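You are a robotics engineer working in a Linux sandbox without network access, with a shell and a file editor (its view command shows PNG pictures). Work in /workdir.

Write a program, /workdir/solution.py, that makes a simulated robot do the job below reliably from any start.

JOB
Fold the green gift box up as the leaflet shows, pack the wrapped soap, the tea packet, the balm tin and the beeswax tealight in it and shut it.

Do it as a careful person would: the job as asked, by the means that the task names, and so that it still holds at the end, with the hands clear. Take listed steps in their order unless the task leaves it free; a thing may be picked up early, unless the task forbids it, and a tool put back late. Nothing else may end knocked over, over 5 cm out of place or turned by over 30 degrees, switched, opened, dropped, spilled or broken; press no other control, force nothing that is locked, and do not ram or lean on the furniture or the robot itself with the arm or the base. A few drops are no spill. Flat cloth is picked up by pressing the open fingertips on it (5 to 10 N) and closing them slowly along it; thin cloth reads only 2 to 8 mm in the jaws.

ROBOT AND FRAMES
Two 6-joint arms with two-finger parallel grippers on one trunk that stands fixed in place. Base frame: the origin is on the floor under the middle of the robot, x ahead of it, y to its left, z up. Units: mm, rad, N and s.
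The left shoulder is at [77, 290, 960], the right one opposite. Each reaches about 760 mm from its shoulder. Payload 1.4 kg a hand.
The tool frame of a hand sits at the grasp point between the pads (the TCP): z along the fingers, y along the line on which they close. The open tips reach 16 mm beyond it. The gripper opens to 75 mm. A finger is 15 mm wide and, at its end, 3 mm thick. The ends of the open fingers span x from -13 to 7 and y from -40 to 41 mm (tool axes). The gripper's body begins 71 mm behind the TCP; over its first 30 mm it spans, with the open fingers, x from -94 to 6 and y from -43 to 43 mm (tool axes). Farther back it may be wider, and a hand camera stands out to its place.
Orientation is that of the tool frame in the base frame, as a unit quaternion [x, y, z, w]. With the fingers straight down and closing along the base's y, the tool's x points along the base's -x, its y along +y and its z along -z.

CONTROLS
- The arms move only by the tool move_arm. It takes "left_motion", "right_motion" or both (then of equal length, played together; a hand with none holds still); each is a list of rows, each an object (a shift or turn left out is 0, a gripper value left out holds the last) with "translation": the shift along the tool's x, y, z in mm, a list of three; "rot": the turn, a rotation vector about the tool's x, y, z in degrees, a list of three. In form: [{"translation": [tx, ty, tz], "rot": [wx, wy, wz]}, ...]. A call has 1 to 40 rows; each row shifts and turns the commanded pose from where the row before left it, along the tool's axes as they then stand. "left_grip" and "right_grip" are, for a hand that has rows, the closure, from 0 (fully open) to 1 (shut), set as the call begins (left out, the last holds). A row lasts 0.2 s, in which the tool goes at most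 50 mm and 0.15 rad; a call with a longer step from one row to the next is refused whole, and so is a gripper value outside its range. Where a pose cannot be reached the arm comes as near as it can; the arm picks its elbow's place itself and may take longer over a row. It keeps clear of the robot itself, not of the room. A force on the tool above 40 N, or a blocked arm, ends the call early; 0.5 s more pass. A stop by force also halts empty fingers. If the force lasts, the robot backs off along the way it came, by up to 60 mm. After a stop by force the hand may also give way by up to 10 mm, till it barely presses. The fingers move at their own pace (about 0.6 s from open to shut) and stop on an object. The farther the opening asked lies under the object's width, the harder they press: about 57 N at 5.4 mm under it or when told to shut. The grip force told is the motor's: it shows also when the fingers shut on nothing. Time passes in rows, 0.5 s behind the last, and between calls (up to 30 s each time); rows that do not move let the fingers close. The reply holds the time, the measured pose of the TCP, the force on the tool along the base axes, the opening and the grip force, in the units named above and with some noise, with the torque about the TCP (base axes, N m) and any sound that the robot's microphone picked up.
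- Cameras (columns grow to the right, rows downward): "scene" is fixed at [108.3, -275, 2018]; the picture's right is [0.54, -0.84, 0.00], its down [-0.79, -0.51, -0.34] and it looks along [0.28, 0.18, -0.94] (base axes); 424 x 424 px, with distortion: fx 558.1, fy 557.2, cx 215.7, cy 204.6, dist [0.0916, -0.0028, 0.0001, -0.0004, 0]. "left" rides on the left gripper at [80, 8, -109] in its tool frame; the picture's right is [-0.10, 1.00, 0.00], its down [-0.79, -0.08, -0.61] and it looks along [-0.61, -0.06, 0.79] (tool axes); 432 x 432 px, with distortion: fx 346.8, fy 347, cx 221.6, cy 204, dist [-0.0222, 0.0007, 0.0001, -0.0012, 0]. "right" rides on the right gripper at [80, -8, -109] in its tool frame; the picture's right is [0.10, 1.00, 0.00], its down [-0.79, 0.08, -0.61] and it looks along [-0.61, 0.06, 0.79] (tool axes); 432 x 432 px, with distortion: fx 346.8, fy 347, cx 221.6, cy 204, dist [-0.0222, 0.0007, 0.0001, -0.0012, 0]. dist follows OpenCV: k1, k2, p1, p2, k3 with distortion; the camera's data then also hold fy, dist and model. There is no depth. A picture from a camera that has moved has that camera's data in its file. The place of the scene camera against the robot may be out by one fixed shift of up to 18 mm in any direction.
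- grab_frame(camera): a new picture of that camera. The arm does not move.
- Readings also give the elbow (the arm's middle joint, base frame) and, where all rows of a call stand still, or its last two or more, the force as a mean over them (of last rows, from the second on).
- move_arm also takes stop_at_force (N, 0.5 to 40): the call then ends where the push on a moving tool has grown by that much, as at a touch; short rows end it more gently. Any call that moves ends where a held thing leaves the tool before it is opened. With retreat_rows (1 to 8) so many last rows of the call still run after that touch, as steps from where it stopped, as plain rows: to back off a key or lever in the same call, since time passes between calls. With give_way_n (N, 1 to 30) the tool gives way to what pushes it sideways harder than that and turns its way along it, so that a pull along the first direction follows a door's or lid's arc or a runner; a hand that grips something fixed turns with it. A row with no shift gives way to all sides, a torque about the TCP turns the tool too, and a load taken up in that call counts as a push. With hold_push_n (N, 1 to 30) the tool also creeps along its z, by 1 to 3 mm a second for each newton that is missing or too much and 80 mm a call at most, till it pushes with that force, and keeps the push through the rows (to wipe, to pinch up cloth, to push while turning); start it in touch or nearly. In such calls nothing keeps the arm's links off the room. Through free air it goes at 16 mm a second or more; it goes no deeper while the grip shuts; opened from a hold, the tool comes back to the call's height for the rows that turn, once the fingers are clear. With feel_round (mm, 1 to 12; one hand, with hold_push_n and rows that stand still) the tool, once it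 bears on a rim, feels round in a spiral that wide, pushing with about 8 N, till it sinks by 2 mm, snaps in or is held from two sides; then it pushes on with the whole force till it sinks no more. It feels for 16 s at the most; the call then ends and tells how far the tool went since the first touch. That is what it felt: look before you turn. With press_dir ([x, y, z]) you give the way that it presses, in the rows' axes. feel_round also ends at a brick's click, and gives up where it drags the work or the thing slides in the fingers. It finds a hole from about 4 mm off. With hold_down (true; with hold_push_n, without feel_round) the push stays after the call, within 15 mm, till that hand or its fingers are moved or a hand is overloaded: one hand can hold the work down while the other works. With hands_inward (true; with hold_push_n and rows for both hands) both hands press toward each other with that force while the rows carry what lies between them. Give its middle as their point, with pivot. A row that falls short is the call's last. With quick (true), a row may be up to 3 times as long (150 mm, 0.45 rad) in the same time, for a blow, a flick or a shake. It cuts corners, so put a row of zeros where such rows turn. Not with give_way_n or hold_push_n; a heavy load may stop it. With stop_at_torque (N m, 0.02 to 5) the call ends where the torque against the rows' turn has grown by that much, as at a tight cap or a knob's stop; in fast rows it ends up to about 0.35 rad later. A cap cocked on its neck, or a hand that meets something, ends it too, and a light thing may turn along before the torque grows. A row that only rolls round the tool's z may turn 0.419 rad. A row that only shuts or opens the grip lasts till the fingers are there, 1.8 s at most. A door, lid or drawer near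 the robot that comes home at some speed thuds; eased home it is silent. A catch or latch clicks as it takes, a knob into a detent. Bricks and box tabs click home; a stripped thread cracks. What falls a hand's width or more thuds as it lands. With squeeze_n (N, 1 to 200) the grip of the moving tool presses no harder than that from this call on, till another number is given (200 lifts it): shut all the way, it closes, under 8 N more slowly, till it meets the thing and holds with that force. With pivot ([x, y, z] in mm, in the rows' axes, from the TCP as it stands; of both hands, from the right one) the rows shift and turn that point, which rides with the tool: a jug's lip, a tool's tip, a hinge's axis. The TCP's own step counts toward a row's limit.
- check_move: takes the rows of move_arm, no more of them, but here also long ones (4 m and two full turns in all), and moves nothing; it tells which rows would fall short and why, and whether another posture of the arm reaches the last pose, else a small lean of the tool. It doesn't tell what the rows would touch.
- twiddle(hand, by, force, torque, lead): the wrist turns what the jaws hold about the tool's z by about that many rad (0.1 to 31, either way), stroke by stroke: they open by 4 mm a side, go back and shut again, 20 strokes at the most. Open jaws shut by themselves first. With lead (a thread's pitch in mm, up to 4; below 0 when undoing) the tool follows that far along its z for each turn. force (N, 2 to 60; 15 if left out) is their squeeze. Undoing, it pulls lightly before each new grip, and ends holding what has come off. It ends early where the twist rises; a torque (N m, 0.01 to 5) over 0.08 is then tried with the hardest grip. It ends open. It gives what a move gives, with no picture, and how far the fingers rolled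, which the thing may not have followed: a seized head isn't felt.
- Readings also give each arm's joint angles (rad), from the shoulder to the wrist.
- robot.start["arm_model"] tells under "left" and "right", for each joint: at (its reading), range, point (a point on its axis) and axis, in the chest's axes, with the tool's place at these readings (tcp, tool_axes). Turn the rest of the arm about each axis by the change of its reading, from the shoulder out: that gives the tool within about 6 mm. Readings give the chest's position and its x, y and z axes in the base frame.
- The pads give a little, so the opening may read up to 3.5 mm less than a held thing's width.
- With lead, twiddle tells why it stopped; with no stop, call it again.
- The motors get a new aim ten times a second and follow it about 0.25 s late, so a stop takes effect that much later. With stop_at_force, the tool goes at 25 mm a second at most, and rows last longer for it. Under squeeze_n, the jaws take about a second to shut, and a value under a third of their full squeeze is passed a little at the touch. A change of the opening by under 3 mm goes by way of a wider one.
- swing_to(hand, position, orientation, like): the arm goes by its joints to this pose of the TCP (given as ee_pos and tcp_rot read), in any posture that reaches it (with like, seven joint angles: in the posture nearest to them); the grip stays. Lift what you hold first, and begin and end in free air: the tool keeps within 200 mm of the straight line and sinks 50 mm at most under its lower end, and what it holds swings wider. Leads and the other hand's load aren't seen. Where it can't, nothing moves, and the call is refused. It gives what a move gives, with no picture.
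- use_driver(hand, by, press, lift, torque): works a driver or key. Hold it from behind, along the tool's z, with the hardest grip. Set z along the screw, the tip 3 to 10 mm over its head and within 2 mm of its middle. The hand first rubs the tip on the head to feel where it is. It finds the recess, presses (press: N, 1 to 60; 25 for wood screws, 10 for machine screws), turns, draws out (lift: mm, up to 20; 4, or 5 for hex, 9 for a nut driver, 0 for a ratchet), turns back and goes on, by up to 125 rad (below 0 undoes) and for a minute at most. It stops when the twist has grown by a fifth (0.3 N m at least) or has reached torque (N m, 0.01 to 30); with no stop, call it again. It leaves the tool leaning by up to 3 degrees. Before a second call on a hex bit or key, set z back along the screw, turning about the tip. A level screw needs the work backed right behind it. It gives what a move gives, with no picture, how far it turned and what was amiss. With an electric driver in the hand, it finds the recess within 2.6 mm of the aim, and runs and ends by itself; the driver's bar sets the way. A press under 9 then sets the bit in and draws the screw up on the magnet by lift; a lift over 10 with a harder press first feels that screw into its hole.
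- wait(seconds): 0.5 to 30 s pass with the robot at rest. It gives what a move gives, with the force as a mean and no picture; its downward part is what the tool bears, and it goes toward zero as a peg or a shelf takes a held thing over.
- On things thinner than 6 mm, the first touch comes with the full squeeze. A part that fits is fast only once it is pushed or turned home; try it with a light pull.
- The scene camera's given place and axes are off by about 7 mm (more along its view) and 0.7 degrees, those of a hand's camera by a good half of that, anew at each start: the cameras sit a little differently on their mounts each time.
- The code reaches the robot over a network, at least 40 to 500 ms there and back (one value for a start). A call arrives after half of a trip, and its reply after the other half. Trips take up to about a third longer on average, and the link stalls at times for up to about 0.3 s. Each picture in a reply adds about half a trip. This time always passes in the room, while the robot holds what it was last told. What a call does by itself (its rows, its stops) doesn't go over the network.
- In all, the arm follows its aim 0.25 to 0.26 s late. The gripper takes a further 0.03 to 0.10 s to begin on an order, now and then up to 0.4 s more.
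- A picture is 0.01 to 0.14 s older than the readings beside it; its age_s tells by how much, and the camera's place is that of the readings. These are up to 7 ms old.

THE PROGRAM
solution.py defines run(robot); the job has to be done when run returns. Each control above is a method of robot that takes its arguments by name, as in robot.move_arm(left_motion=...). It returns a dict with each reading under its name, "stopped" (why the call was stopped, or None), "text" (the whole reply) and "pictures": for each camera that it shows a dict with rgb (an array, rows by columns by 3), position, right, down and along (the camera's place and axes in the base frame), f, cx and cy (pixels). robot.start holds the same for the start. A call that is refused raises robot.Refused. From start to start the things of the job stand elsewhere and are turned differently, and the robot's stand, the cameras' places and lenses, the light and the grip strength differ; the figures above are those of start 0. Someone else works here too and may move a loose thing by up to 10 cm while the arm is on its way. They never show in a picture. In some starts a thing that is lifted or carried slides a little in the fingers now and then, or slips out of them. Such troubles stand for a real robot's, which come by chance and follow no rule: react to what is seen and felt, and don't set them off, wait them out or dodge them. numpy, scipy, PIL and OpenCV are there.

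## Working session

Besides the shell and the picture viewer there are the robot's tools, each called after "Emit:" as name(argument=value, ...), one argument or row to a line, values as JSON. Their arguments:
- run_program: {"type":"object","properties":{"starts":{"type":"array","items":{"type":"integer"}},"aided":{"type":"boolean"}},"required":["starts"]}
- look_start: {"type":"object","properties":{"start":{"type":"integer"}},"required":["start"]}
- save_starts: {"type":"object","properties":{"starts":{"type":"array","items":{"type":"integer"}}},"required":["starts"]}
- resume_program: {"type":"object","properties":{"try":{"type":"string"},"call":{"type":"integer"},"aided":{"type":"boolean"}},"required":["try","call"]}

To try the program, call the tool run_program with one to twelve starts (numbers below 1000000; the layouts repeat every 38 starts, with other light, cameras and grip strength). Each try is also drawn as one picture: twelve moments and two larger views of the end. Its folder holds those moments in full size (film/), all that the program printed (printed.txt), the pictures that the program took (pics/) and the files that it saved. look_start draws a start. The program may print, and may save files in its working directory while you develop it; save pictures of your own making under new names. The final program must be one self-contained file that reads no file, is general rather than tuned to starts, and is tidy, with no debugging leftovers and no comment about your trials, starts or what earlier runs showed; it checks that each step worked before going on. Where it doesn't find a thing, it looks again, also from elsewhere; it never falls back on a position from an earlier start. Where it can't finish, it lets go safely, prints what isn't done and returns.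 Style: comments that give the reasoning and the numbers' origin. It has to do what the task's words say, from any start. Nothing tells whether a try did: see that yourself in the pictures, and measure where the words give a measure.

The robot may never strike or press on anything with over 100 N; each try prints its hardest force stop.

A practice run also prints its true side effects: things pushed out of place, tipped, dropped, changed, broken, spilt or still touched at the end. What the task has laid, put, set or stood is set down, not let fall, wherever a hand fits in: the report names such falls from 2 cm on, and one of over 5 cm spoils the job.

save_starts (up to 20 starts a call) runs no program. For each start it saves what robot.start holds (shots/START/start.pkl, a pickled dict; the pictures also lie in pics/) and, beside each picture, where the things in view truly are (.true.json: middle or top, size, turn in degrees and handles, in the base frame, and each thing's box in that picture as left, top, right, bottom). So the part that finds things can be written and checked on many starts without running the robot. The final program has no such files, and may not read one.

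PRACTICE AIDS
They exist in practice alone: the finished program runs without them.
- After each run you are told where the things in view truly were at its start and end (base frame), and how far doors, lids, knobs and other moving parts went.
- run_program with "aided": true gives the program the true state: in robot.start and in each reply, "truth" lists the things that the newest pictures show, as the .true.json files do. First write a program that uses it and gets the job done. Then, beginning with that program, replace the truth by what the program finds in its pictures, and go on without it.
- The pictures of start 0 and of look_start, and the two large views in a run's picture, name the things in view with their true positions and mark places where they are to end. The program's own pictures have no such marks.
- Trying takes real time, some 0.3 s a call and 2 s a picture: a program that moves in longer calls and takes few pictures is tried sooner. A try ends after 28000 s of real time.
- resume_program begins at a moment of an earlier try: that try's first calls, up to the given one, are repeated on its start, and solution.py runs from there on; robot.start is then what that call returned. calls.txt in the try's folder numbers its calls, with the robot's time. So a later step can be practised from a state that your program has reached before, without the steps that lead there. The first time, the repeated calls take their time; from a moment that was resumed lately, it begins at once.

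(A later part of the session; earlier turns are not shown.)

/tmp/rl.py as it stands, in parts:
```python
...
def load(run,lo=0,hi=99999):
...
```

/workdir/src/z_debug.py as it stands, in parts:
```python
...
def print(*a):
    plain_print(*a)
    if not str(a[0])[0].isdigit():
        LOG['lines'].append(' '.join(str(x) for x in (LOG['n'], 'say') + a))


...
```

```bash
cd /workdir; cat > /tmp/slide.py <<'E'
import glob,pickle,re,numpy as np,sys,collections
out=collections.defaultdict(list)
for d in sorted(glob.glob(f'/workdir/runs/{sys.argv[1]}*')):
    L=pickle.load(open(d+'/log.pkl','rb'));M=dict(L['moves']);F=L['fits'];last=None
    plans=[(int(m[1]),m) for l in L['lines'] for m in [re.match(r"(\d+) plan (\w+) (.*?) (-?\d+) \('(\w+)', (\(.*?\)), (.*)",l)] if m]
    for a,b in zip(F,F[1:]):
        P=[m for n,m in plans if a['n']<=n<b['n']]
        if not P or not b['expected'] and P[-1][2]!='RollIn' or 'box' not in a['truth']: continue
        m=P[-1];o='left' if m[5]=='right' else 'right'
        f=[M[n][o+'_force'][2] for n in range(a['n'],b['n']) if n in M];f=[x for x in f if x>7]
        mv=np.linalg.norm(np.subtract(a['truth']['box']['centre'],b['truth']['box']['centre']));yw=(b['truth']['box']['yaw']-a['truth']['box']['yaw']+180)%360-180
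        out[m[2]+' '+m[3].rstrip('+-')].append('%s:%s %.0fN %.0fmm%s'%(d.split('start')[1],m[4],np.median(f) if f else 0,mv,' %.0fd'%yw if abs(yw)>2 else ''))
for k,v in out.items():
    if 'Lever' not in k: print(k,' | '.join(v[:26]))
E
python3 /tmp/slide.py 063; sed -n '/^775 pack/,/^800/p' runs/063_start6/lines.txt | cut -c1-170;  sed -n '/^62 /,/^66 /p' runs/063_start13/lines.txt | cut -c1-170
```

```text
Overfold side 0:-1 11N 0mm | 0:4 13N 1mm | 10:3 14N 1mm | 10:7 17N 1mm | 11:3 17N 0mm | 11:6 16N 1mm | 12:3 14N 0mm | 12:-0 17N 1mm | 13:-4 0N 0mm | 13:-4 15N 1mm | 13:4 16N 1mm | 14:-3 14N 1mm | 14:-7 13N 1mm | 15:-6 9N 1mm | 15:3 13N 1mm | 15:5 15N 1mm | 2:-2 12N 2mm | 2:2 17N 0mm | 4:7 15N 1mm | 4:-2 13N 0mm | 4:-0 16N 0mm | 6:-3 12N 1mm | 6:7 14N 1mm | 7:-2 11N 1mm | 7:-4 9N 1mm | 7:6 14N 0mm
FoldEar front ear 0:10 14N 2mm | 0:11 14N 4mm | 10:1 15N 0mm | 10:14 17N 0mm | 11:12 15N 2mm | 11:11 13N 1mm | 12:12 17N 2mm | 12:-1 18N 2mm | 13:12 16N 1mm | 13:3 8N 2mm | 14:13 16N 1mm | 14:14 16N 0mm | 14:11 16N 4mm | 15:12 17N 1mm | 15:13 16N 2mm | 2:9 16N 1mm | 2:13 15N 2mm | 4:4 17N 0mm | 4:14 18N 1mm | 6:12 11N 1mm | 6:11 11N 4mm | 7:11 10N 1mm | 7:8 10N 3mm | 9:12 17N 1mm | 9:13 17N 1mm | 9:14 16N 1mm
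FoldEar back ear 10:5 9N 4mm | 10:2 9N 1mm | 11:-5 10N 1mm | 11:4 15N 4mm | 12:-1 17N 10mm | 12:6 15N 4mm | 13:3 14N 6mm | 13:9 14N 0mm | 14:2 10N 5mm | 14:7 14N 1mm | 15:3 11N 5mm | 15:2 15N 1mm | 2:3 15N 3mm 3d | 2:2 10N 1mm | 4:3 9N 9mm | 4:7 15N 3mm | 6:1 15N 13mm 3d | 6:6 13N 1mm | 7:4 14N 12mm 3d | 7:6 15N 3mm | 9:-5 8N 7mm | 9:7 10N 3mm
Overfold top 10:-1 17N 2mm | 11:10 14N 11mm | 11:8 14N 4mm | 12:-1 18N 1mm | 13:11 17N 1mm | 15:5 17N 1mm | 2:11 17N 0mm | 4:11 18N 2mm | 6:9 16N 3mm | 7:9 17N 1mm | 9:10 16N 1mm | 9:7 16N 0mm
Overfold front 10:0 13N 8mm | 11:5 15N 2mm | 12:8 13N 4mm | 13:0 16N 2mm | 15:2 12N 2mm | 2:4 17N 2mm | 4:1 15N 4mm | 6:3 17N 2mm | 7:2 12N 5mm | 9:-7 10N 13mm | 9:3 10N 1mm | 9:-8 9N 5mm
RollIn front 10:6 16N 1mm | 10:1 16N 2mm | 10:-1 16N 12mm | 10:-3 17N 12mm | 10:-5 17N 10mm | 10:-5 17N 10mm | 11:12 15N 7mm | 11:5 16N 5mm | 11:4 16N 1mm | 11:-1 15N 6mm | 11:0 15N 5mm | 11:-5 16N 3mm | 12:12 17N 5mm | 12:6 18N 8mm | 12:3 17N 5mm | 12:0 17N 4mm | 12:-4 18N 4mm | 13:12 18N 7mm | 13:9 17N 5mm | 13:7 18N 6mm | 13:3 18N 5mm | 13:2 18N 5mm | 13:2 17N 5mm | 15:9 17N 10mm | 15:7 17N 12mm | 15:5 18N 10mm
Overfold wing 12:2 14N 0mm | 12:7 18N 0mm | 6:9 14N 1mm | 6:6 17N 1mm | 7:-7 14N 0mm | 7:7 17N 0mm
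Overfold flap 12:11 19N 0mm | 6:9 15N 0mm | 7:9 17N 0mm
StandBack back 12:-7 14N 3mm | 6:-7 12N 36mm -14d | 6:-12 10N 1mm | 7:-12 13N 2mm
Shut lid 12:11 9N 15mm | 6:12 10N 15mm | 7:12 12N 17mm
775 pack balm tin -2
775 carry balm tin -2 right 0 [565. 108.] -> [ 456.2 -263.3] -13
777   traced balm tin 1.07 [565. 108. 730.] 0 [ 0. -4.  0.] 0 | ([576.0, 101.0, 739.0], 152.0)
785   balm tin missed 0.0 [577.6 112.1 766.3] | ([576.0, 101.0, 739.0], 152.0, 0)
790   gift balm tin 2 ['0.33+0.36'] [566.5 106.  730. ] 0 | ([576.0, 101.0, 739.0], 152.0)
790   state 788 cpu 79
790 pack balm tin -6
790 carry balm tin -6 right 0 [566.5 106. ] -> [ 456.2 -263.3] -13
792   traced balm tin 1.06 [566.5 106.  730. ] 0 [-1. -2.  0.] 0 | ([576.0, 101.0, 739.0], 152.0)
794 stopped stopped in row 2 (right hand): the force on the tool passed its limit at 40 N (the readings are from after the stop); th
794 say Trouble: stopped in row 2 (right hand): the force on the tool passed its limit at 40 N (the readings are from after the stop)
800 box 0.81 [ 412. -285.] -13 wing+ 95 | off [-10.   3.] 0 
62 box 0.86 [ 350. -174.] 8 side+ 14 | off [-10.   2.] 0 
62   state 60 cpu 6
62 plan Overfold side+ -4 ('right', (-35, -1, 15, -3), ((-45, 50, 3.0), 171))
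62   travel by way of home True
63   travel by way of home False
63 say Trouble: the hands are in each other's way
66 box 0.87 [ 350. -174.] 8 side+ 14 front ear+ 1 back ear+ 1 | off [-10.   2.] 0 
```

View /workdir/runs/063_start7/film.png

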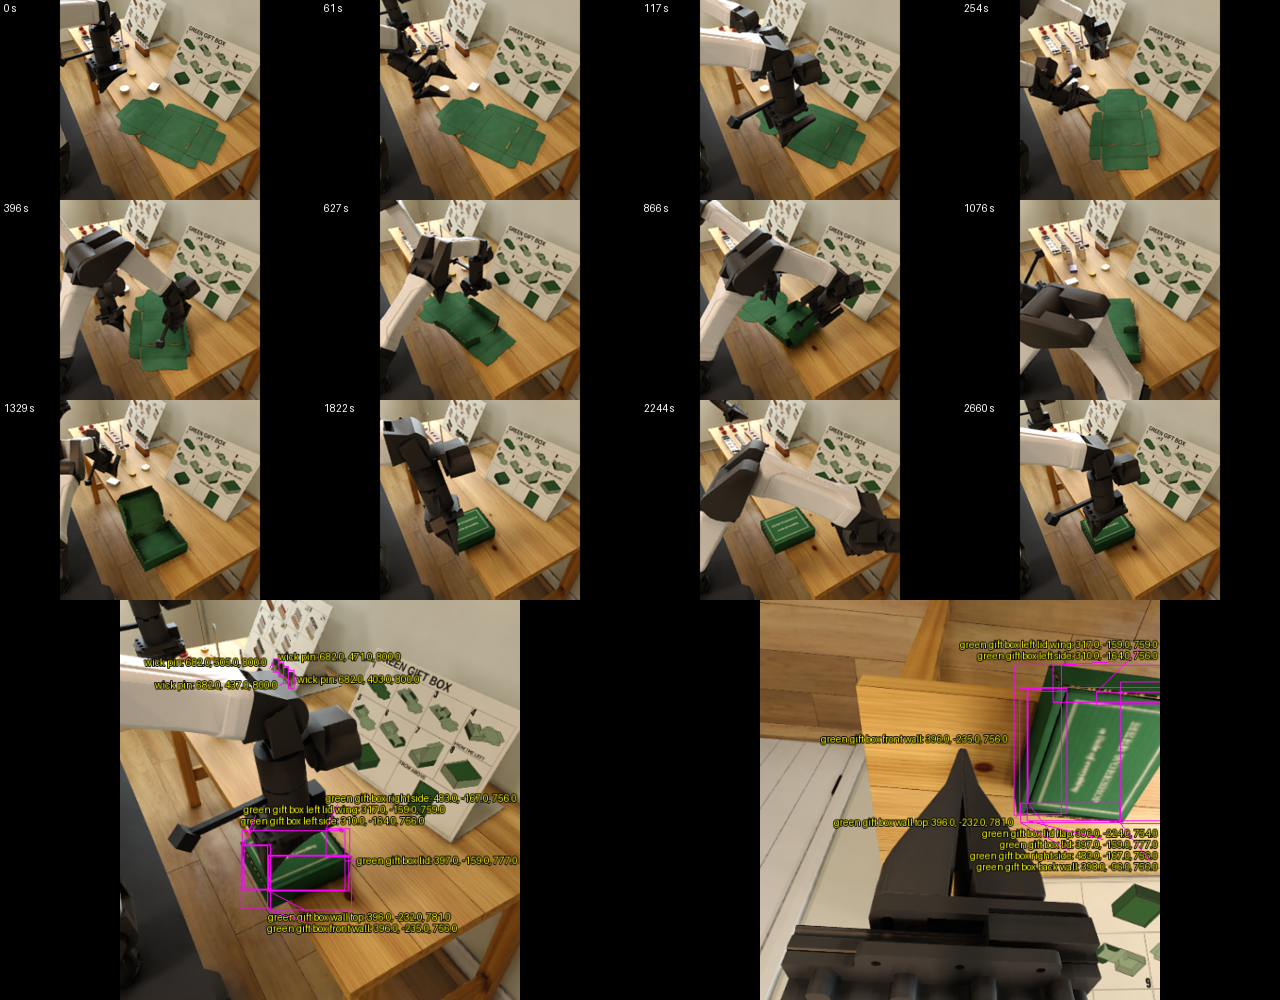

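```bash
cd /workdir; cat /tmp/mv2.py; python3 /tmp/mv2.py 063 6 right 776 796; sed -n '/^79[2-5] /p' runs/063_start6/calls.txt | cut -c1-200; cat /tmp/rl.py; ls runs/063_start6/pics | head -3
```

```text
# usage: mv2.py RUN START hand from to : true-ish tip in box frame etc.
exec(open('/tmp/lib.py').read())
np.set_printoptions(precision=0)
L=pickle.load(open(f'/workdir/runs/{sys.argv[1]}_start{sys.argv[2]}/log.pkl','rb'));M=dict(L['moves']);h=sys.argv[3];a0,b0=int(sys.argv[4]),int(sys.argv[5])
S=L['states'][max(k for k in L['states'] if k<=a0)];box=box_from(S['box'])
for n in range(a0,b0+1):
    if n not in M: continue
    r=M[n];a=Arm(h,r);a.errors=S['errors'][h];P=a.pose();B=a.balls_now();low=B[47:,2]-B[47:,3]-TABLE
    print(n,'t%.0f'%r['t'],'tip',a.where(TIP),'local',box.local(a.where(TIP)),'z',100*P.axes[:,2]@box.axes,'x',100*P.axes[:,0]@box.axes,'F',a.force@box.axes,'op %.1f'%a.opening,'low %.0f'%low.min(),'STOP' if r['stopped'] else '')
776 t1719 tip [567. 115. 788.] local [ 61. 423.  58.] z [ 47.  43. -77.] x [-56. -52. -64.] F [ -7. -10.   0.] op 73.4 low 192 
778 t1722 tip [565.  99. 751.] local [ 63. 407.  21.] z [ 46.  41. -79.] x [-58. -54. -61.] F [0. 2. 1.] op 73.4 low 158 
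779 t1723 tip [569. 101. 747.] local [ 66. 411.  17.] z [ 47.  43. -77.] x [-56. -53. -63.] F [ 2.  5. -1.] op 73.4 low 152 
780 t1724 tip [567. 100. 743.] local [ 65. 409.  13.] z [ 46.  42. -78.] x [-57. -53. -63.] F [ 7. 11. -2.] op 73.4 low 148 
781 t1726 tip [570. 103. 759.] local [ 67. 412.  29.] z [ 47.  44. -77.] x [-57. -52. -64.] F [ 7. 10. -2.] op 73.4 low 163 
782 t1727 tip [570. 104. 749.] local [ 67. 413.  19.] z [ 48.  44. -76.] x [-56. -51. -65.] F [-3. -4.  1.] op 73.4 low 152 
783 t1729 tip [569. 107. 735.] local [ 65. 416.   5.] z [ 48.  44. -76.] x [-56. -52. -65.] F [-6. -9.  3.] op 73.4 low 138 
784 t1730 tip [581. 117. 762.] local [ 75. 428.  32.] z [ 50.  48. -73.] x [-53. -49. -69.] F [-5. -7.  1.] op 73.4 low 160 
785 t1737 tip [579. 116. 761.] local [ 73. 427.  31.] z [ 49.  47. -73.] x [-54. -50. -68.] F [1. 1. 0.] op 0.0 low 160 
786 t1738 tip [586. 116. 762.] local [ 79. 429.  32.] z [ 49.  47. -73.] x [-54. -50. -68.] F [-7. -9.  2.] op 0.0 low 161 
787 t1740 tip [560. 103. 811.] local [ 57. 411.  81.] z [ 48.  45. -76.] x [-55. -52. -65.] F [ 9.  9. -0.] op 0.0 low 214 
788 t1745 tip [500.  10. 864.] local [ 20. 306. 134.] z [ 31.  31. -90.] x [  9. -95. -30.] F [ 5.  8. -0.] op 0.0 low 247 
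791 t1751 tip [576. 115. 792.] local [ 70. 425.  62.] z [ 48.  45. -75.] x [-56. -51. -66.] F [2. 2. 1.] op 73.7 low 194 
793 t1753 tip [565. 104. 749.] local [ 62. 412.  19.] z [ 46.  41. -79.] x [-58. -54. -62.] F [4. 6. 1.] op 73.7 low 155 
794 t1754 tip [563. 102. 736.] local [ 60. 410.   6.] z [ 46.  42. -79.] x [-58. -54. -62.] F [-3. -7.  1.] op 73.7 low 142 STOP
795 t1756 tip [563. 102. 736.] local [ 60. 410.   6.] z [ 46.  42. -79.] x [-58. -54. -62.] F [-4. -4.  1.] op 73.7 low 142 
796 t1758 tip [563. 103. 736.] local [ 61. 411.   6.] z [ 46.  42. -79.] x [-58. -54. -62.] F [2. 1. 1.] op 73.7 low 143 
792 1751.5 s grab_frame
793 1753.1 s move_arm
794 1754.5 s move_arm
795 1756.1 s move_arm
# load views of a run: load('060_start1') -> L, list of views (with .n, .truth, .S)
exec(open('/tmp/lib.py').read())
def load(run,lo=0,hi=99999):
    L=pickle.load(open(f'/workdir/runs/{run}/log.pkl','rb'));M=dict(L['moves']);V=[]
    S0=L['states'][min(L['states'])]
    F=sorted((f for f in glob.glob(f'/workdir/runs/{run}/pics/*.json') if '/000_' not in f),key=lambda f:int(f.split('/')[-1].split('_')[0]))
    assert len(F)==len(L['snaps']),(len(F),len(L['snaps']))
    for s,f in zip(L['snaps'],F):
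        if not lo<=s['n']<=hi: continue
        h=s['hand'];S=L['states'][max([k for k in L['states'] if k<=s['n']] or [min(L['states'])])]
        a=Arm(h,M[max(k for k in M if k<=s['n'])]);a.errors=S['errors'][h]
        c=Camera.__new__(Camera);vars(c).update(S['cams'][h],arm=a)
        f=[f]
        pic=json.load(open(f[0]));pic['rgb']=np.array(Image.open(f[0][:-4]+'png').convert('RGB'))
        v=View(c,pic,s['in_the_way']);v.play=s['play'];v.place();v.mask();v.n,v.truth,v.S,v.hand=s['n'],s['truth'],S,h;V.append(v)
    return L,V
000_left.json
000_left.png
000_right.json
```

```bash
cd /workdir; cat /tmp/lk.py; cat /tmp/lib.py; sed -n 95,150p src/d_see.py; grep -h '^[0-9]* box' runs/063*/lines.txt | python3 -c "
import sys,re
n=0
for l in sys.stdin:
    n+=1
    a,b=l.split('|');fit={k.strip():int(v) for k,v in re.findall(r'([a-z][a-z +-]*?) (-?\d+)',a.split(']')[1])};tr={k.strip():int(v) for k,v in re.findall(r'([a-z][a-z +-]*?)=(-?\d+)',b)}
    if any(k in fit and abs(fit[k]-v)>9 for k,v in tr.items()): print(l.strip()[:150])
print(n)"
```

```text
exec(open('/tmp/rl.py').read())
L,V=load('062_start8',385,390)
print([v.n for v in V])
f=[f for f in L['fits'] if 385<=f['n']<=390][0]
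T=f['truth'];b=box_from(f['fit'])
b=b.bent({n:T[n]['now'] for n in CREASES if n in T})
(b2,sp,sh),=fit_boxes([(b,np.r_[8,8,3,[1]*len(CREASES)],V[:2])],(12,7,4,3,3))
print(sh,{n:round(b2.angles[n]) for n in CREASES})
ims=[]
for v in V[:2]:
    panel,miss,_=v.edges(b2,3)
    print({NAMES[k]:(int((np.abs(miss[panel==k])<1.5).sum()),int((panel==k).sum())) for k in set(panel)})
    ims+= [cv2.resize(v.rgb.astype(np.uint8),None,fx=2,fy=2,interpolation=cv2.INTER_CUBIC)[::-1,::-1],overlay(v,b2,2)]
grid(ims,2)
import os;os.environ['OMP_NUM_THREADS']='1'
import sys,glob,json,pickle,time
from PIL import Image
for f in sorted(glob.glob('/workdir/src/[a-y]_*.py')): exec(compile(open(f).read(),f,'exec'))
np.set_printoptions(precision=2,suppress=True,linewidth=200)
def grid(ims,cols,out='/tmp/m.png'):
    h=max(i.shape[0] for i in ims);w=max(i.shape[1] for i in ims)
    W=np.zeros((h*((len(ims)+cols-1)//cols),w*cols,3),np.uint8)
    for k,i in enumerate(ims): W[(k//cols)*h:(k//cols)*h+i.shape[0],(k%cols)*w:(k%cols)*w+i.shape[1]]=i
    Image.fromarray(W).save(out)
def oldviews(run,start=None):
    L=pickle.load(open(f'/workdir/runs/{run}/log.pkl','rb'))
    st=dict(L[0]['r'],pictures=L[0]['pics']) if start is None else pickle.load(open(f'/workdir/shots/{start}/start.pkl','rb'))
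    A={h:Arm(h,st) for h in HANDS};V=[];C={h:Camera(A[h],st['pictures'][h]) for h in HANDS}
    for l in L[1:]:
        if 'left_ee_pos' in l['r']:
            for h in HANDS: A[h].read(l['r']);A[h].command=l['qc'][h]
        h=l['tag'][5:]
        if h in HANDS: v=View(C[h],l['pics'][h],A[OTHER[h]].balls_now());v.n=l['n'];v.truth={t['name']:t for t in l['r'].get('truth',[])};V.append(v)
    return A,V
def overlay(v,box,k=1):
    im=v.rgb.copy();im[v.unknown>0]=im[v.unknown>0]*.6+[0,0,90];im=cv2.resize(im.astype(np.uint8),None,fx=k,fy=k,interpolation=cv2.INTER_CUBIC)
    for n,p in PLATES.items():
        P=box.on(n,p.corners+EZ*CARD)
        if ((P-v.p)@v.axes[:,2]).min()>20: cv2.polylines(im,[(((v.project(P)+.5)*k-.5)*8).astype(np.int32)],True,(255,0,255),1,cv2.LINE_AA,3)
    return im[::-1,::-1]
            if ((corners - self.p) @ self.axes[:, 2]).min() > 20:
                cv2.fillConvexPoly(covered, cv2.convexHull(self.project(corners).astype(np.int32)), 1)
        self.covered = covered.astype(np.float32)
        self.unknown = self.covered * (self.greenness < 0.14)

    def project(self, points):
        return self.camera.pixels((points - self.p) @ self.axes)

    def rays(self, pixels):
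        flat = (pixels - self.camera.centre) / self.camera.focus
        return np.concatenate([flat, np.ones_like(flat[..., :1])], -1) @ self.axes.T

    def feet(self, points, height=0.0):
        """Where the lines of sight through points meet a level plane."""
        rays = points - self.p
        return self.p + rays * (TABLE + height - self.p[2]) / np.minimum(rays[..., 2:], -1e-3)

    def shows(self, pixels):
        return (sample(self.hidden, pixels) == 0) & self.camera.within(pixels)

    def gains(self, points, normals):
        """How far points move along directions in the picture (px) with a twist."""
        local = (points - self.p) @ self.axes
        gain = normals * self.camera.focus / local[:, 2:]
        gain = np.c_[gain, -(gain * local[:, :2]).sum(1) / local[:, 2]] @ self.axes.T
        return np.c_[gain, np.cross(points, gain)]

    def seen(self, pixels):
        """+1 where the picture is green, -1 where it is not, 0 where it cannot tell."""
        vote = np.clip((self.greenness - 0.12) / 0.08, -1, 1) * (1 - self.unknown)
        return sample(vote, pixels, cv2.BORDER_CONSTANT)

    def error_twists(self):
        """How the camera moves with each of the arm's 18 errors."""
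        return np.array([twist(p, a) for p, a in zip(self.joints, self.joint_axes)]
                        + slides_and_turns(self.joints[0], np.eye(3)) + slides_and_turns(self.p, self.tool))

    def edges(self, box, reach, names=NAMES):
        """Look for the box's green edges within reach (px) of where the model has them.

        Gives, for each edge point that should show: its panel, how far off it
        was found (nan if not at all), and the change of that with a twist.
        """
        points, ways, panel = box.rims(names)
        pixels = self.project(points)
        keep = self.camera.within(pixels) & ((points - self.p) @ self.axes[:, 2] > 60)
        points, ways, panel, pixels = points[keep], ways[keep], panel[keep], pixels[keep]
        normal = unit((self.project(points + ways) - pixels)[:, ::-1] * [1, -1] + 1e-9)
        # An edge shows where the model is green on one side only, by this panel's doing.
        sides = np.vstack([pixels + 0.3 * normal, pixels - 0.3 * normal])
        _, index, green = (a.reshape(2, -1) for a in box.cast(self.p, self.rays(sides)))
        keep = (green[0] != green[1]) & (index == panel).any(0)
        normal = np.where(green[0, :, None], -normal, normal)
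        points, panel, pixels, normal = points[keep], panel[keep], pixels[keep], normal[keep]
        if not len(points):
            return panel, np.zeros(0), np.zeros((0, 6))
748 box 0.85 [ 375. -215.] 0 back 87 lid 92 flap 72 | off [13. -3.] 0 lid=95 flap=84 back ear-=89
751 box 0.74 [ 374. -215.] 0 back 87 lid 92 flap 43 | off [12. -3.] 0 lid=95 flap=84 back ear-=89 wing-=92
754 box 0.68 [ 375. -215.] 0 back 87 lid 92 flap 43 | off [13. -3.] 0 lid=95 flap=84 back ear-=89 wing-=92
442 box 0.86 [351. -32.] -1 front 53 top 93 inner -8 | off [-4.  1.] 1 top=85 inner=2
909 box 0.94 [ 386. -163.] -16 back 87 lid 92 flap 68 | off [-10.   3.] 0 top=92 inner=87 flap=84 wing-=92
100 box 0.87 [ 464. -194.] -28 side+ 56 back ear+ -8 | off [ 9. -1.] 0 side+=20 front ear+=0 back ear+=0
795 box 0.89 [ 404. -166.] -1 back 87 lid 92 flap 72 | off [7. 0.] -0 lid=95 flap=84 back ear-=90 wing+=94
798 box 0.87 [ 405. -165.] -1 back 87 lid 92 flap 65 | off [8. 1.] -0 lid=95 flap=84 back ear-=90 wing+=94 wing-=97
801 box 0.87 [ 406. -166.] -1 back 87 lid 92 flap 72 | off [9. 0.] 0 flap=84 back ear-=90 wing+=94
298 box 0.76 [ 450. -138.] 28 front 48 top 81 inner 59 | off [10.  1.] 0 front=8 top=87 inner=1
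338 box 0.73 [ 449. -137.] 28 front 91 top 92 inner 92 | off [9. 1.] 0 front=5 top=87 inner=1
377 box 0.76 [ 449. -137.] 28 front 31 top 90 inner 99 front ear- 60 | off [9. 1.] 0 front=5 top=72 inner=-0
285
```

```bash
cd /workdir; ls; wc -l src/*; cat src/a_head.py src/b_arm.py
```

```text
__pycache__
dev
keep
mk.sh
mk2.sh
mont.py
pics
res.py
res2.py
runs
shots
solution.py
src
start0
txt.py
    91 src/a_head.py
   286 src/b_arm.py
   161 src/c_box.py
   342 src/d_see.py
   295 src/e_room.py
   272 src/f_rig.py
   206 src/g_look.py
   176 src/h_plan.py
   534 src/i_fold.py
   172 src/j_shift.py
   194 src/k_carry.py
   162 src/l_job.py
     2 src/z_a.py
   168 src/z_debug.py
  3061 total
"""Fold the green gift box, pack the four gifts and shut it.

The blank is the one known shape in view, so the hand cameras and the soft arms
are first calibrated on it. After that the program keeps a model of the box (its
place and the angle of every crease), fits it to new pictures after each step,
and goes on only when the fit shows that the step has worked.

Units: mm and N; joint angles in rad; crease angles, headings and leans in degrees.
"""
import re
from collections import Counter, namedtuple
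from contextlib import suppress
from functools import cache
from itertools import product

import cv2
import numpy as np
from scipy import ndimage
from scipy.optimize import brentq
from scipy.spatial import cKDTree
from scipy.spatial.distance import cdist
from scipy.spatial.transform import Rotation
import pickle, time  #DBG
np.set_printoptions(precision=1, suppress=True, linewidth=200)  #DBG

DEG = np.pi / 180
EX, EY, EZ = np.eye(3)
ZERO = np.zeros(3)
TABLE = 730.0  # height of the work top; the calibration takes up what it is out by


class Trouble(Exception):
    """A step cannot be done, or has not worked."""


class Stopped(Trouble):
    """The robot has ended a move early."""


class CutShort(Trouble):
    """The robot has kept an arm from coming too near itself."""


class GiveUp(Exception):
    """Trying again is of no more use."""


def unit(v):
    v = np.asarray(v, float)
    return v / np.linalg.norm(v, axis=-1, keepdims=True)


def cross(a, b):
    """Cross product of two plain vectors, without numpy's overhead."""
    return np.array([a[1] * b[2] - a[2] * b[1], a[2] * b[0] - a[0] * b[2], a[0] * b[1] - a[1] * b[0]])


def turn(vector):
    """Rotation matrix of a rotation vector (rad)."""
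    return cv2.Rodrigues(np.asarray(vector, float))[0]


def turn_between(a, b):
    """Rotation vector that takes the axes a to the axes b, in the axes a."""
    return Rotation.from_matrix(a.T @ b).as_rotvec()


def spin(degrees):
    return turn(EZ * degrees * DEG)


def heading(v):
    return np.arctan2(v[1], v[0]) / DEG


def wrap(degrees, period=360):
    return (degrees + period / 2) % period - period / 2


def sin(degrees):
    return np.sin(degrees * DEG)


def cos(degrees):
    return np.cos(degrees * DEG)


def blend(first, last, steps):
    """Even steps from first (left out) to last."""
    return np.linspace(np.array(first, float), np.array(last, float), steps + 1)[1:]

# ---------------------------------------------------------------- the arms

HANDS = ('left', 'right')
OTHER = {'left': 'right', 'right': 'left'}
SIDE = {'left': 1.0, 'right': -1.0}

# Joints, links and ranges as robot.start["arm_model"] gives them. The third of
# the seven joint readings never moves. The first is kept from swinging back to the trunk.
MOVING = [0, 1, 3, 4, 5, 6]
Q_MIN = np.array([-1.4, -1.536, 0.24, -1.536, 0.035, -2.059])
Q_MAX = np.array([1.62, 2.059, 3.054, 1.536, 3.107, 2.059])
UPPER_ARM, FOREARM, CRANK = 264.0, np.hypot(245, 60), np.arctan2(245, 60) - np.pi / 2
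WRIST = np.array([44, 0, 166.3])  # the TCP seen from the wrist, tool axes
TIP = np.array([0, 0, 16.0])

# How the joints give, from comparing commands, readings and pictures: the
# motors' stiffness (N m/rad), the lag that friction leaves behind a command,
# the play between motor and link, and the links' sag (rad per N m of weight).
STIFFNESS = np.array([80, 80, 80, 10, 10, 10.0])
LAG = np.array([8, 22, 18, 15, 16, 16]) * 1e-3
PLAY = np.array([0.2, 0.1, 0.02, 0.05, 0.13, 0.11]) * DEG
SAG = np.array([0, 0.05, 0, 0.4, 0.3, 0]) * DEG


def shoulder(hand):
    return np.array([60, 300 * SIDE[hand], 960.0])


def forward(hand, q):
    """TCP, tool axes, and a point on each joint's axis with its direction."""
    side = SIDE[hand]
    plane = turn(-side * q[0] * EZ)
    pitch = q[1] + q[2] + q[3]
    points = [shoulder(hand)]
    for length, angle in ((20, np.pi / 2), (UPPER_ARM, q[1]), (FOREARM, q[1] + q[2] + CRANK), (74, pitch)):
        points.append(points[-1] + length * (plane[:, 0] * np.sin(angle) + EZ * np.cos(angle)))
    pitched = plane @ turn(pitch * EY)
    tool = pitched @ turn(-side * (q[4] - np.pi / 2) * EX) @ turn(-side * q[5] * EZ)
    axes = [-side * EZ, plane[:, 1], plane[:, 1], plane[:, 1], -side * pitched[:, 0], -side * tool[:, 2]]
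    return points[-1] + tool @ WRIST, tool, np.array(points + points[-1:]), np.array(axes)


def inverse(hand, p, tool):
    """Joint angles for one pose or an array of poses (elbow up).

    Also gives the reach left over (in 100 mm) and the joints' points and axes.
    """
    side, origin = SIDE[hand], shoulder(hand)
    wrist = p - tool @ WRIST - origin
    yaw = np.arctan2(wrist[..., 1], wrist[..., 0])
    out = np.stack([np.cos(yaw), np.sin(yaw), 0 * yaw], -1)
    across = np.stack([-np.sin(yaw), np.cos(yaw), 0 * yaw], -1)
    m0, m1, m2 = (out[..., None] * tool).sum(-2), (across[..., None] * tool).sum(-2), tool[..., 2, :]
    swing = np.arcsin(np.clip(-m1[..., 2], -1, 1))
    pitch = np.arctan2(m0[..., 2], m2[..., 2]) % (2 * np.pi)
    c, s = np.cos(pitch), np.sin(pitch)
    roll = np.arctan2(np.cos(swing) * m1[..., 0] + np.sin(swing) * (s * m0[..., 0] + c * m2[..., 0]),
                      c * m0[..., 0] - s * m2[..., 0])
    r, z = np.hypot(wrist[..., 0], wrist[..., 1]) - 20 - 74 * s, wrist[..., 2] - 74 * c
    span = np.hypot(r, z)
    elbow = np.arccos(np.clip((span ** 2 - UPPER_ARM ** 2 - FOREARM ** 2) / (2 * UPPER_ARM * FOREARM), -1, 1))
    lift = np.arctan2(r, z) - np.arctan2(FOREARM * np.sin(elbow), UPPER_ARM + FOREARM * np.cos(elbow))
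    q = np.stack([-side * yaw, lift, elbow - CRANK, pitch - lift - elbow + CRANK,
                  np.pi / 2 - side * swing, -side * roll], -1)

    def along(angle):
        return out * np.sin(angle)[..., None] + EZ * np.cos(angle)[..., None]

    points = np.stack([0 * out, 20 * out, 20 * out + UPPER_ARM * along(lift),
                       wrist - 74 * along(pitch), wrist, wrist], -2) + origin
    axes = np.stack([0 * out - side * EZ, across, across, across,
                     -side * along(pitch + np.pi / 2), -side * tool[..., 2]], -2)
    return q, (512 - span) / 100, points, axes


def weight_torques(hand, q):
    """Torque of the arm's own weight on each joint (N m); masses fitted to the sag."""
    _, tool, points, axes = forward(hand, q)
    masses = np.array([1.47, 0.98, 0.47, 0.4, 0.75]) * 9.81e-3
    centres = np.vstack([(points[1:4] + points[2:5]) / 2, points[4] + tool[:, 2] * 20, points[4] + tool @ [5, 0, 80]])
    levers = centres[None] - points[:, None]
    carried = np.arange(1, 6)[None] >= np.arange(6)[:, None]
    return ((levers[..., 0] * axes[:, 1:2] - levers[..., 1] * axes[:, :1]) * carried) @ masses


def strain(levers, axes, lead):
    """Share of the allowed lead of the command over the joints that a push uses.

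    The robot calls the arm blocked when the wrist's pitch trails by about 0.13
    rad, another joint by 0.18 rad or the tool by 140 mm; friction takes its part.
    """
    shift = np.linalg.norm((levers * lead[..., None]).sum(-2), axis=-1)
    twist = np.linalg.norm((axes * lead[..., None]).sum(-2), axis=-1)
    return np.max([np.abs(lead[..., 3]) / 0.108, np.abs(lead).max(-1) / 0.15, shift / 102, twist / 0.29], 0)


def strongest_press(place, points, axes):
    """The hardest that the arm can press down at a place of its tool (N); takes arrays too."""
    levers = np.cross(axes, place[..., None, :] - points)
    return 1 / strain(levers, axes, levers[..., 2] / 1000 / STIFFNESS)


@cache
def hand_balls(hand, opening):
    """The hand as balls (x, y, z, radius) in the tool frame."""
    parts = [((-12, 0, -72, 20), (-80, 0, -72, 20), 4), ((-44, 0, -100, 32), (-44, 0, -166, 32), 4),
             ((88, 8 * SIDE[hand], -120, 22),) * 2 + (1,), ((62, 6 * SIDE[hand], -122, 10), (0, 0, -122, 10), 4)]
    for k in (1, -1):
        parts += [((0, k * (opening / 2 + 2), 11, 5), (-3, k * (opening / 2 + 7), -45, 12), 6),
                  ((-12, k * (opening / 2 + 3), 2, 5), (-88, k * (opening / 2 + 10), -58, 14), 7),
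                  ((-12, k * 44, -72, 18), (-84, k * 44, -72, 18), 4)]
    return np.vstack([np.linspace(*part) for part in parts])


# The fingers' ends are there to touch the card and the table; all else keeps off.
ENDS = hand_balls('left', 0)[:, 2] >= -15
# The balls that follow the hand's: wrist motor, wrist, forearm, upper arm.
ARM_RADII = [34] * 2 + [34] * 3 + [36, 34, 36, 42, 48, 57, 57] + [42, 44, 54, 59, 62]
MOTOR, UPPER = len(ENDS) + 1, len(ENDS) + 12
OUTERMOST = [4, 6, 8, 10, 13, 18, 22, 25, 26, 29, 30, 35, 39, 42, 43, 46, 47, 48, *range(49, 64, 2)]


def ball_gap(a, b):
    return (cdist(a[:, :3], b[:, :3]) - a[:, 3:] - b[:, 3]).min()


class Pose:
    """Where a point of the tool is to be, with what axes, and how it is to push."""

    def __init__(self, place, axes, point=TIP, force=ZERO, second=None):
        self.axes, self.point = axes, np.asarray(point, float)
        self.p = np.asarray(place, float) - axes @ self.point
        self.pushes = [(self.point, force)] + ([second] if second else [])

    @property
    def place(self):
        return self.p + self.axes @ self.point

    def moved(self, shift):
        return Pose(self.place + shift, self.axes, self.point)

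    def within(self, frame):
        """This pose in the room, when it is given in the frame of a box or a gift."""
        (_, force), *more = [(point, frame.axes @ force) for point, force in self.pushes]
        return Pose(frame.p + frame.axes @ self.place, frame.axes @ self.axes, self.point, force, *more)

    def line_to(self, goal, step):
        """Poses from here to the goal, no more than step mm and 0.1 rad apart."""
        rotation = turn_between(self.axes, goal.axes)
        count = int(max(np.linalg.norm(goal.p - self.p) / step, np.linalg.norm(rotation) / 0.1) + 1)
        return [Pose(self.p + (goal.p - self.p) * f, self.axes @ turn(rotation * f), ZERO) for f in blend(0, 1, count)]


class Arm:
    """One arm: its readings, its calibration and the command it was last given."""

    def __init__(self, hand, start):
        self.hand, self.origin = hand, shoulder(hand)
        # Found by the calibration: the joints' zeros, then shift and turn of
        # the shoulder, then shift and turn of the camera on its mount.
        self.errors = np.zeros(18)
        self.load = np.zeros((0, 3))  # corners of what the hand carries, tool frame
        self.pinching = False  # whether the jaws are meant to be holding something
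        self.read(start)
        self.forget_command()

    def read(self, reply):
        self.read_p = np.array(reply[self.hand + '_ee_pos'])
        self.read_axes = Rotation.from_quat(reply[self.hand + '_tcp_rot']).as_matrix()
        self.q = inverse(self.hand, self.read_p, self.read_axes)[0]
        self.opening = reply[self.hand + '_opening']
        self.force = np.array(reply[self.hand + '_force'])
        self.torque = np.array(reply[self.hand + '_torque'])

    def forget_command(self, trim=0):
        """After a stop the robot's command is where the arm stands."""
        self.command, self.aim = self.q.copy(), self.q.copy()
        self.way, self.lead, self.trim = np.zeros(6), np.zeros(6), np.zeros(6) + trim

    def lean_on_play(self):
        """Which side of its play each joint lies on: its motor has last pulled toward the command."""
        return np.clip((self.q - self.command) / (0.6 * LAG), -1, 1)

    def true(self, q, play=0):
        """As forward(), for where the arm truly is at the readings q."""
        p, tool, points, axes = forward(self.hand, q + self.errors[:6] + SAG * weight_torques(self.hand, q) + PLAY * play)
        tilt = turn(self.errors[9:12])
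        return self.to_room(p), tilt @ tool, self.to_room(points), axes @ tilt.T

    def to_room(self, points):
        return self.origin + (points - self.origin) @ turn(self.errors[9:12]).T + self.errors[6:9]

    def pose(self):
        p, tool = self.true(self.q, self.lean_on_play())[:2]
        return Pose(p, tool, ZERO)

    def aimed_pose(self):
        p, tool = self.true(self.aim)[:2]
        return Pose(p, tool, ZERO)

    def where(self, point):
        """Where a point of the tool truly is."""
        pose = self.pose()
        return pose.p + pose.axes @ point

    def solve(self, p, tool):
        """Readings at which the tool is at these true poses (sag aside), and the room to the joints' stops."""
        tilt = turn(self.errors[9:12])
        links, reach, points, axes = inverse(self.hand, self.origin + (p - self.origin - self.errors[6:9]) @ tilt,
                                             tilt.T @ tool)
        q = links - self.errors[:6]
        room = np.minimum(np.minimum(q, links) - Q_MIN, Q_MAX - np.maximum(q, links)).min(-1)
        return q, np.minimum(room, reach), self.to_room(points), axes

    def balls(self, p, tool, points, opening):
        """The hand, the wrist with its motor, the forearm and the upper arm as balls; takes arrays of poses too."""
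        hand = hand_balls(self.hand, round(opening))
        t = np.linspace(0, 1, 7)[:, None]
        post, root, elbow, cuff, wrist = (points[..., None, k, :] for k in range(5))
        motor = unit(np.cross(wrist - cuff, np.cross(EZ, root - post)))
        centres = np.concatenate([hand[:, :3] @ np.swapaxes(tool, -1, -2) + p[..., None, :],
                                  wrist + motor * [[42], [80]], wrist + (cuff - wrist) * t[::3],
                                  cuff + (elbow - cuff) * t, root + (elbow - root) * t[2:]], -2)
        radii = np.broadcast_to(np.r_[hand[:, 3], ARM_RADII], centres.shape[:-1])
        return np.concatenate([centres, radii[..., None]], -1)

    def balls_at(self, q, opening):
        return self.balls(*self.true(q)[:3], opening)

    def balls_now(self):
        return self.balls_at(self.q, self.opening)

    def target(self, pose):
        """Joint readings for a pose, and the lead beyond them that makes its push."""
        axes = pose.axes
        for _ in range(20):
            q, room, points, joint_axes = self.solve(pose.place - axes @ pose.point, axes)
            if room >= 0.04:
                break
            # At the edge of the range, keep the point and lean the hand outward.
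            axes = turn(unit(cross(pose.place - self.origin, EZ)) * DEG) @ axes
        else:
            raise Trouble('the %s arm cannot reach %s' % (self.hand, pose.place.round()))
        p = pose.place - axes @ pose.point
        lead = sum(np.cross(joint_axes, p + axes @ point - points) @ force for point, force in pose.pushes)
        lead = lead / 1000 / STIFFNESS
        lead /= max(1, strain(np.cross(joint_axes, p - points), joint_axes, lead))
        return np.r_[q - SAG * weight_torques(self.hand, q), lead]

    def correct(self, target):
        """Trim the command so that joints which have stuck short of the target get there."""
        error = target[:6] - self.q - PLAY * self.lean_on_play()
        stuck = np.abs(error) > 0.003
        lead = self.command - self.q - target[6:]
        self.aim, self.way = target[:6], np.where(stuck, np.sign(error), self.way)
        wanted = self.q + target[6:] + lead - np.clip(lead, -LAG, LAG) + 0.8 * error + LAG * self.way
        self.trim = np.where(stuck, wanted, self.command) - self.aim - target[6:] - (LAG + PLAY) * self.way

    def joint_line(self, start, goal):
        """Targets along a straight line of the joints, as fast as rows may go, easing in at the end."""
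        poses = [forward(self.hand, q)[:2] for q in np.linspace(start, goal, 9)]
        pace = max(max(np.linalg.norm(a[0] - b[0]) / 40, np.linalg.norm(turn_between(a[1], b[1])) / 0.125)
                   for a, b in zip(poses, poses[1:]))
        count = int(8 * pace) + 1
        return [np.r_[start + (goal - start) * k / (count + 0.4), np.zeros(6)]
                for k in [*range(1, count + 1), count + 0.3, count + 0.4]]

    def rows(self, targets):
        """Rows for move_arm. Each joint is led by its friction's lag, the way it is going."""
        rows = []
        p0, tool0 = forward(self.hand, self.command)[:2]
        for target in targets:
            self.way = np.clip(self.way + (target[:6] - self.aim) / 0.002, -1, 1)
            self.aim, self.lead = target[:6], target[6:]
            command = np.clip(self.aim + (LAG + PLAY) * self.way + self.trim + target[6:], Q_MIN + 0.03, Q_MAX - 0.03)
            while True:
                p, tool = forward(self.hand, command)[:2]
                rotation = turn_between(tool0, tool)
                excess = max(np.linalg.norm(p - p0) / 49, np.linalg.norm(rotation) / 0.147)
                if excess <= 1:
                    break
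                command = self.command + (command - self.command) * 0.98 / excess
            rows.append({'translation': (tool0.T @ (p - p0)).tolist(), 'rot': (rotation / DEG).tolist()})
            self.command, p0, tool0 = command, p, tool
        return rows
```

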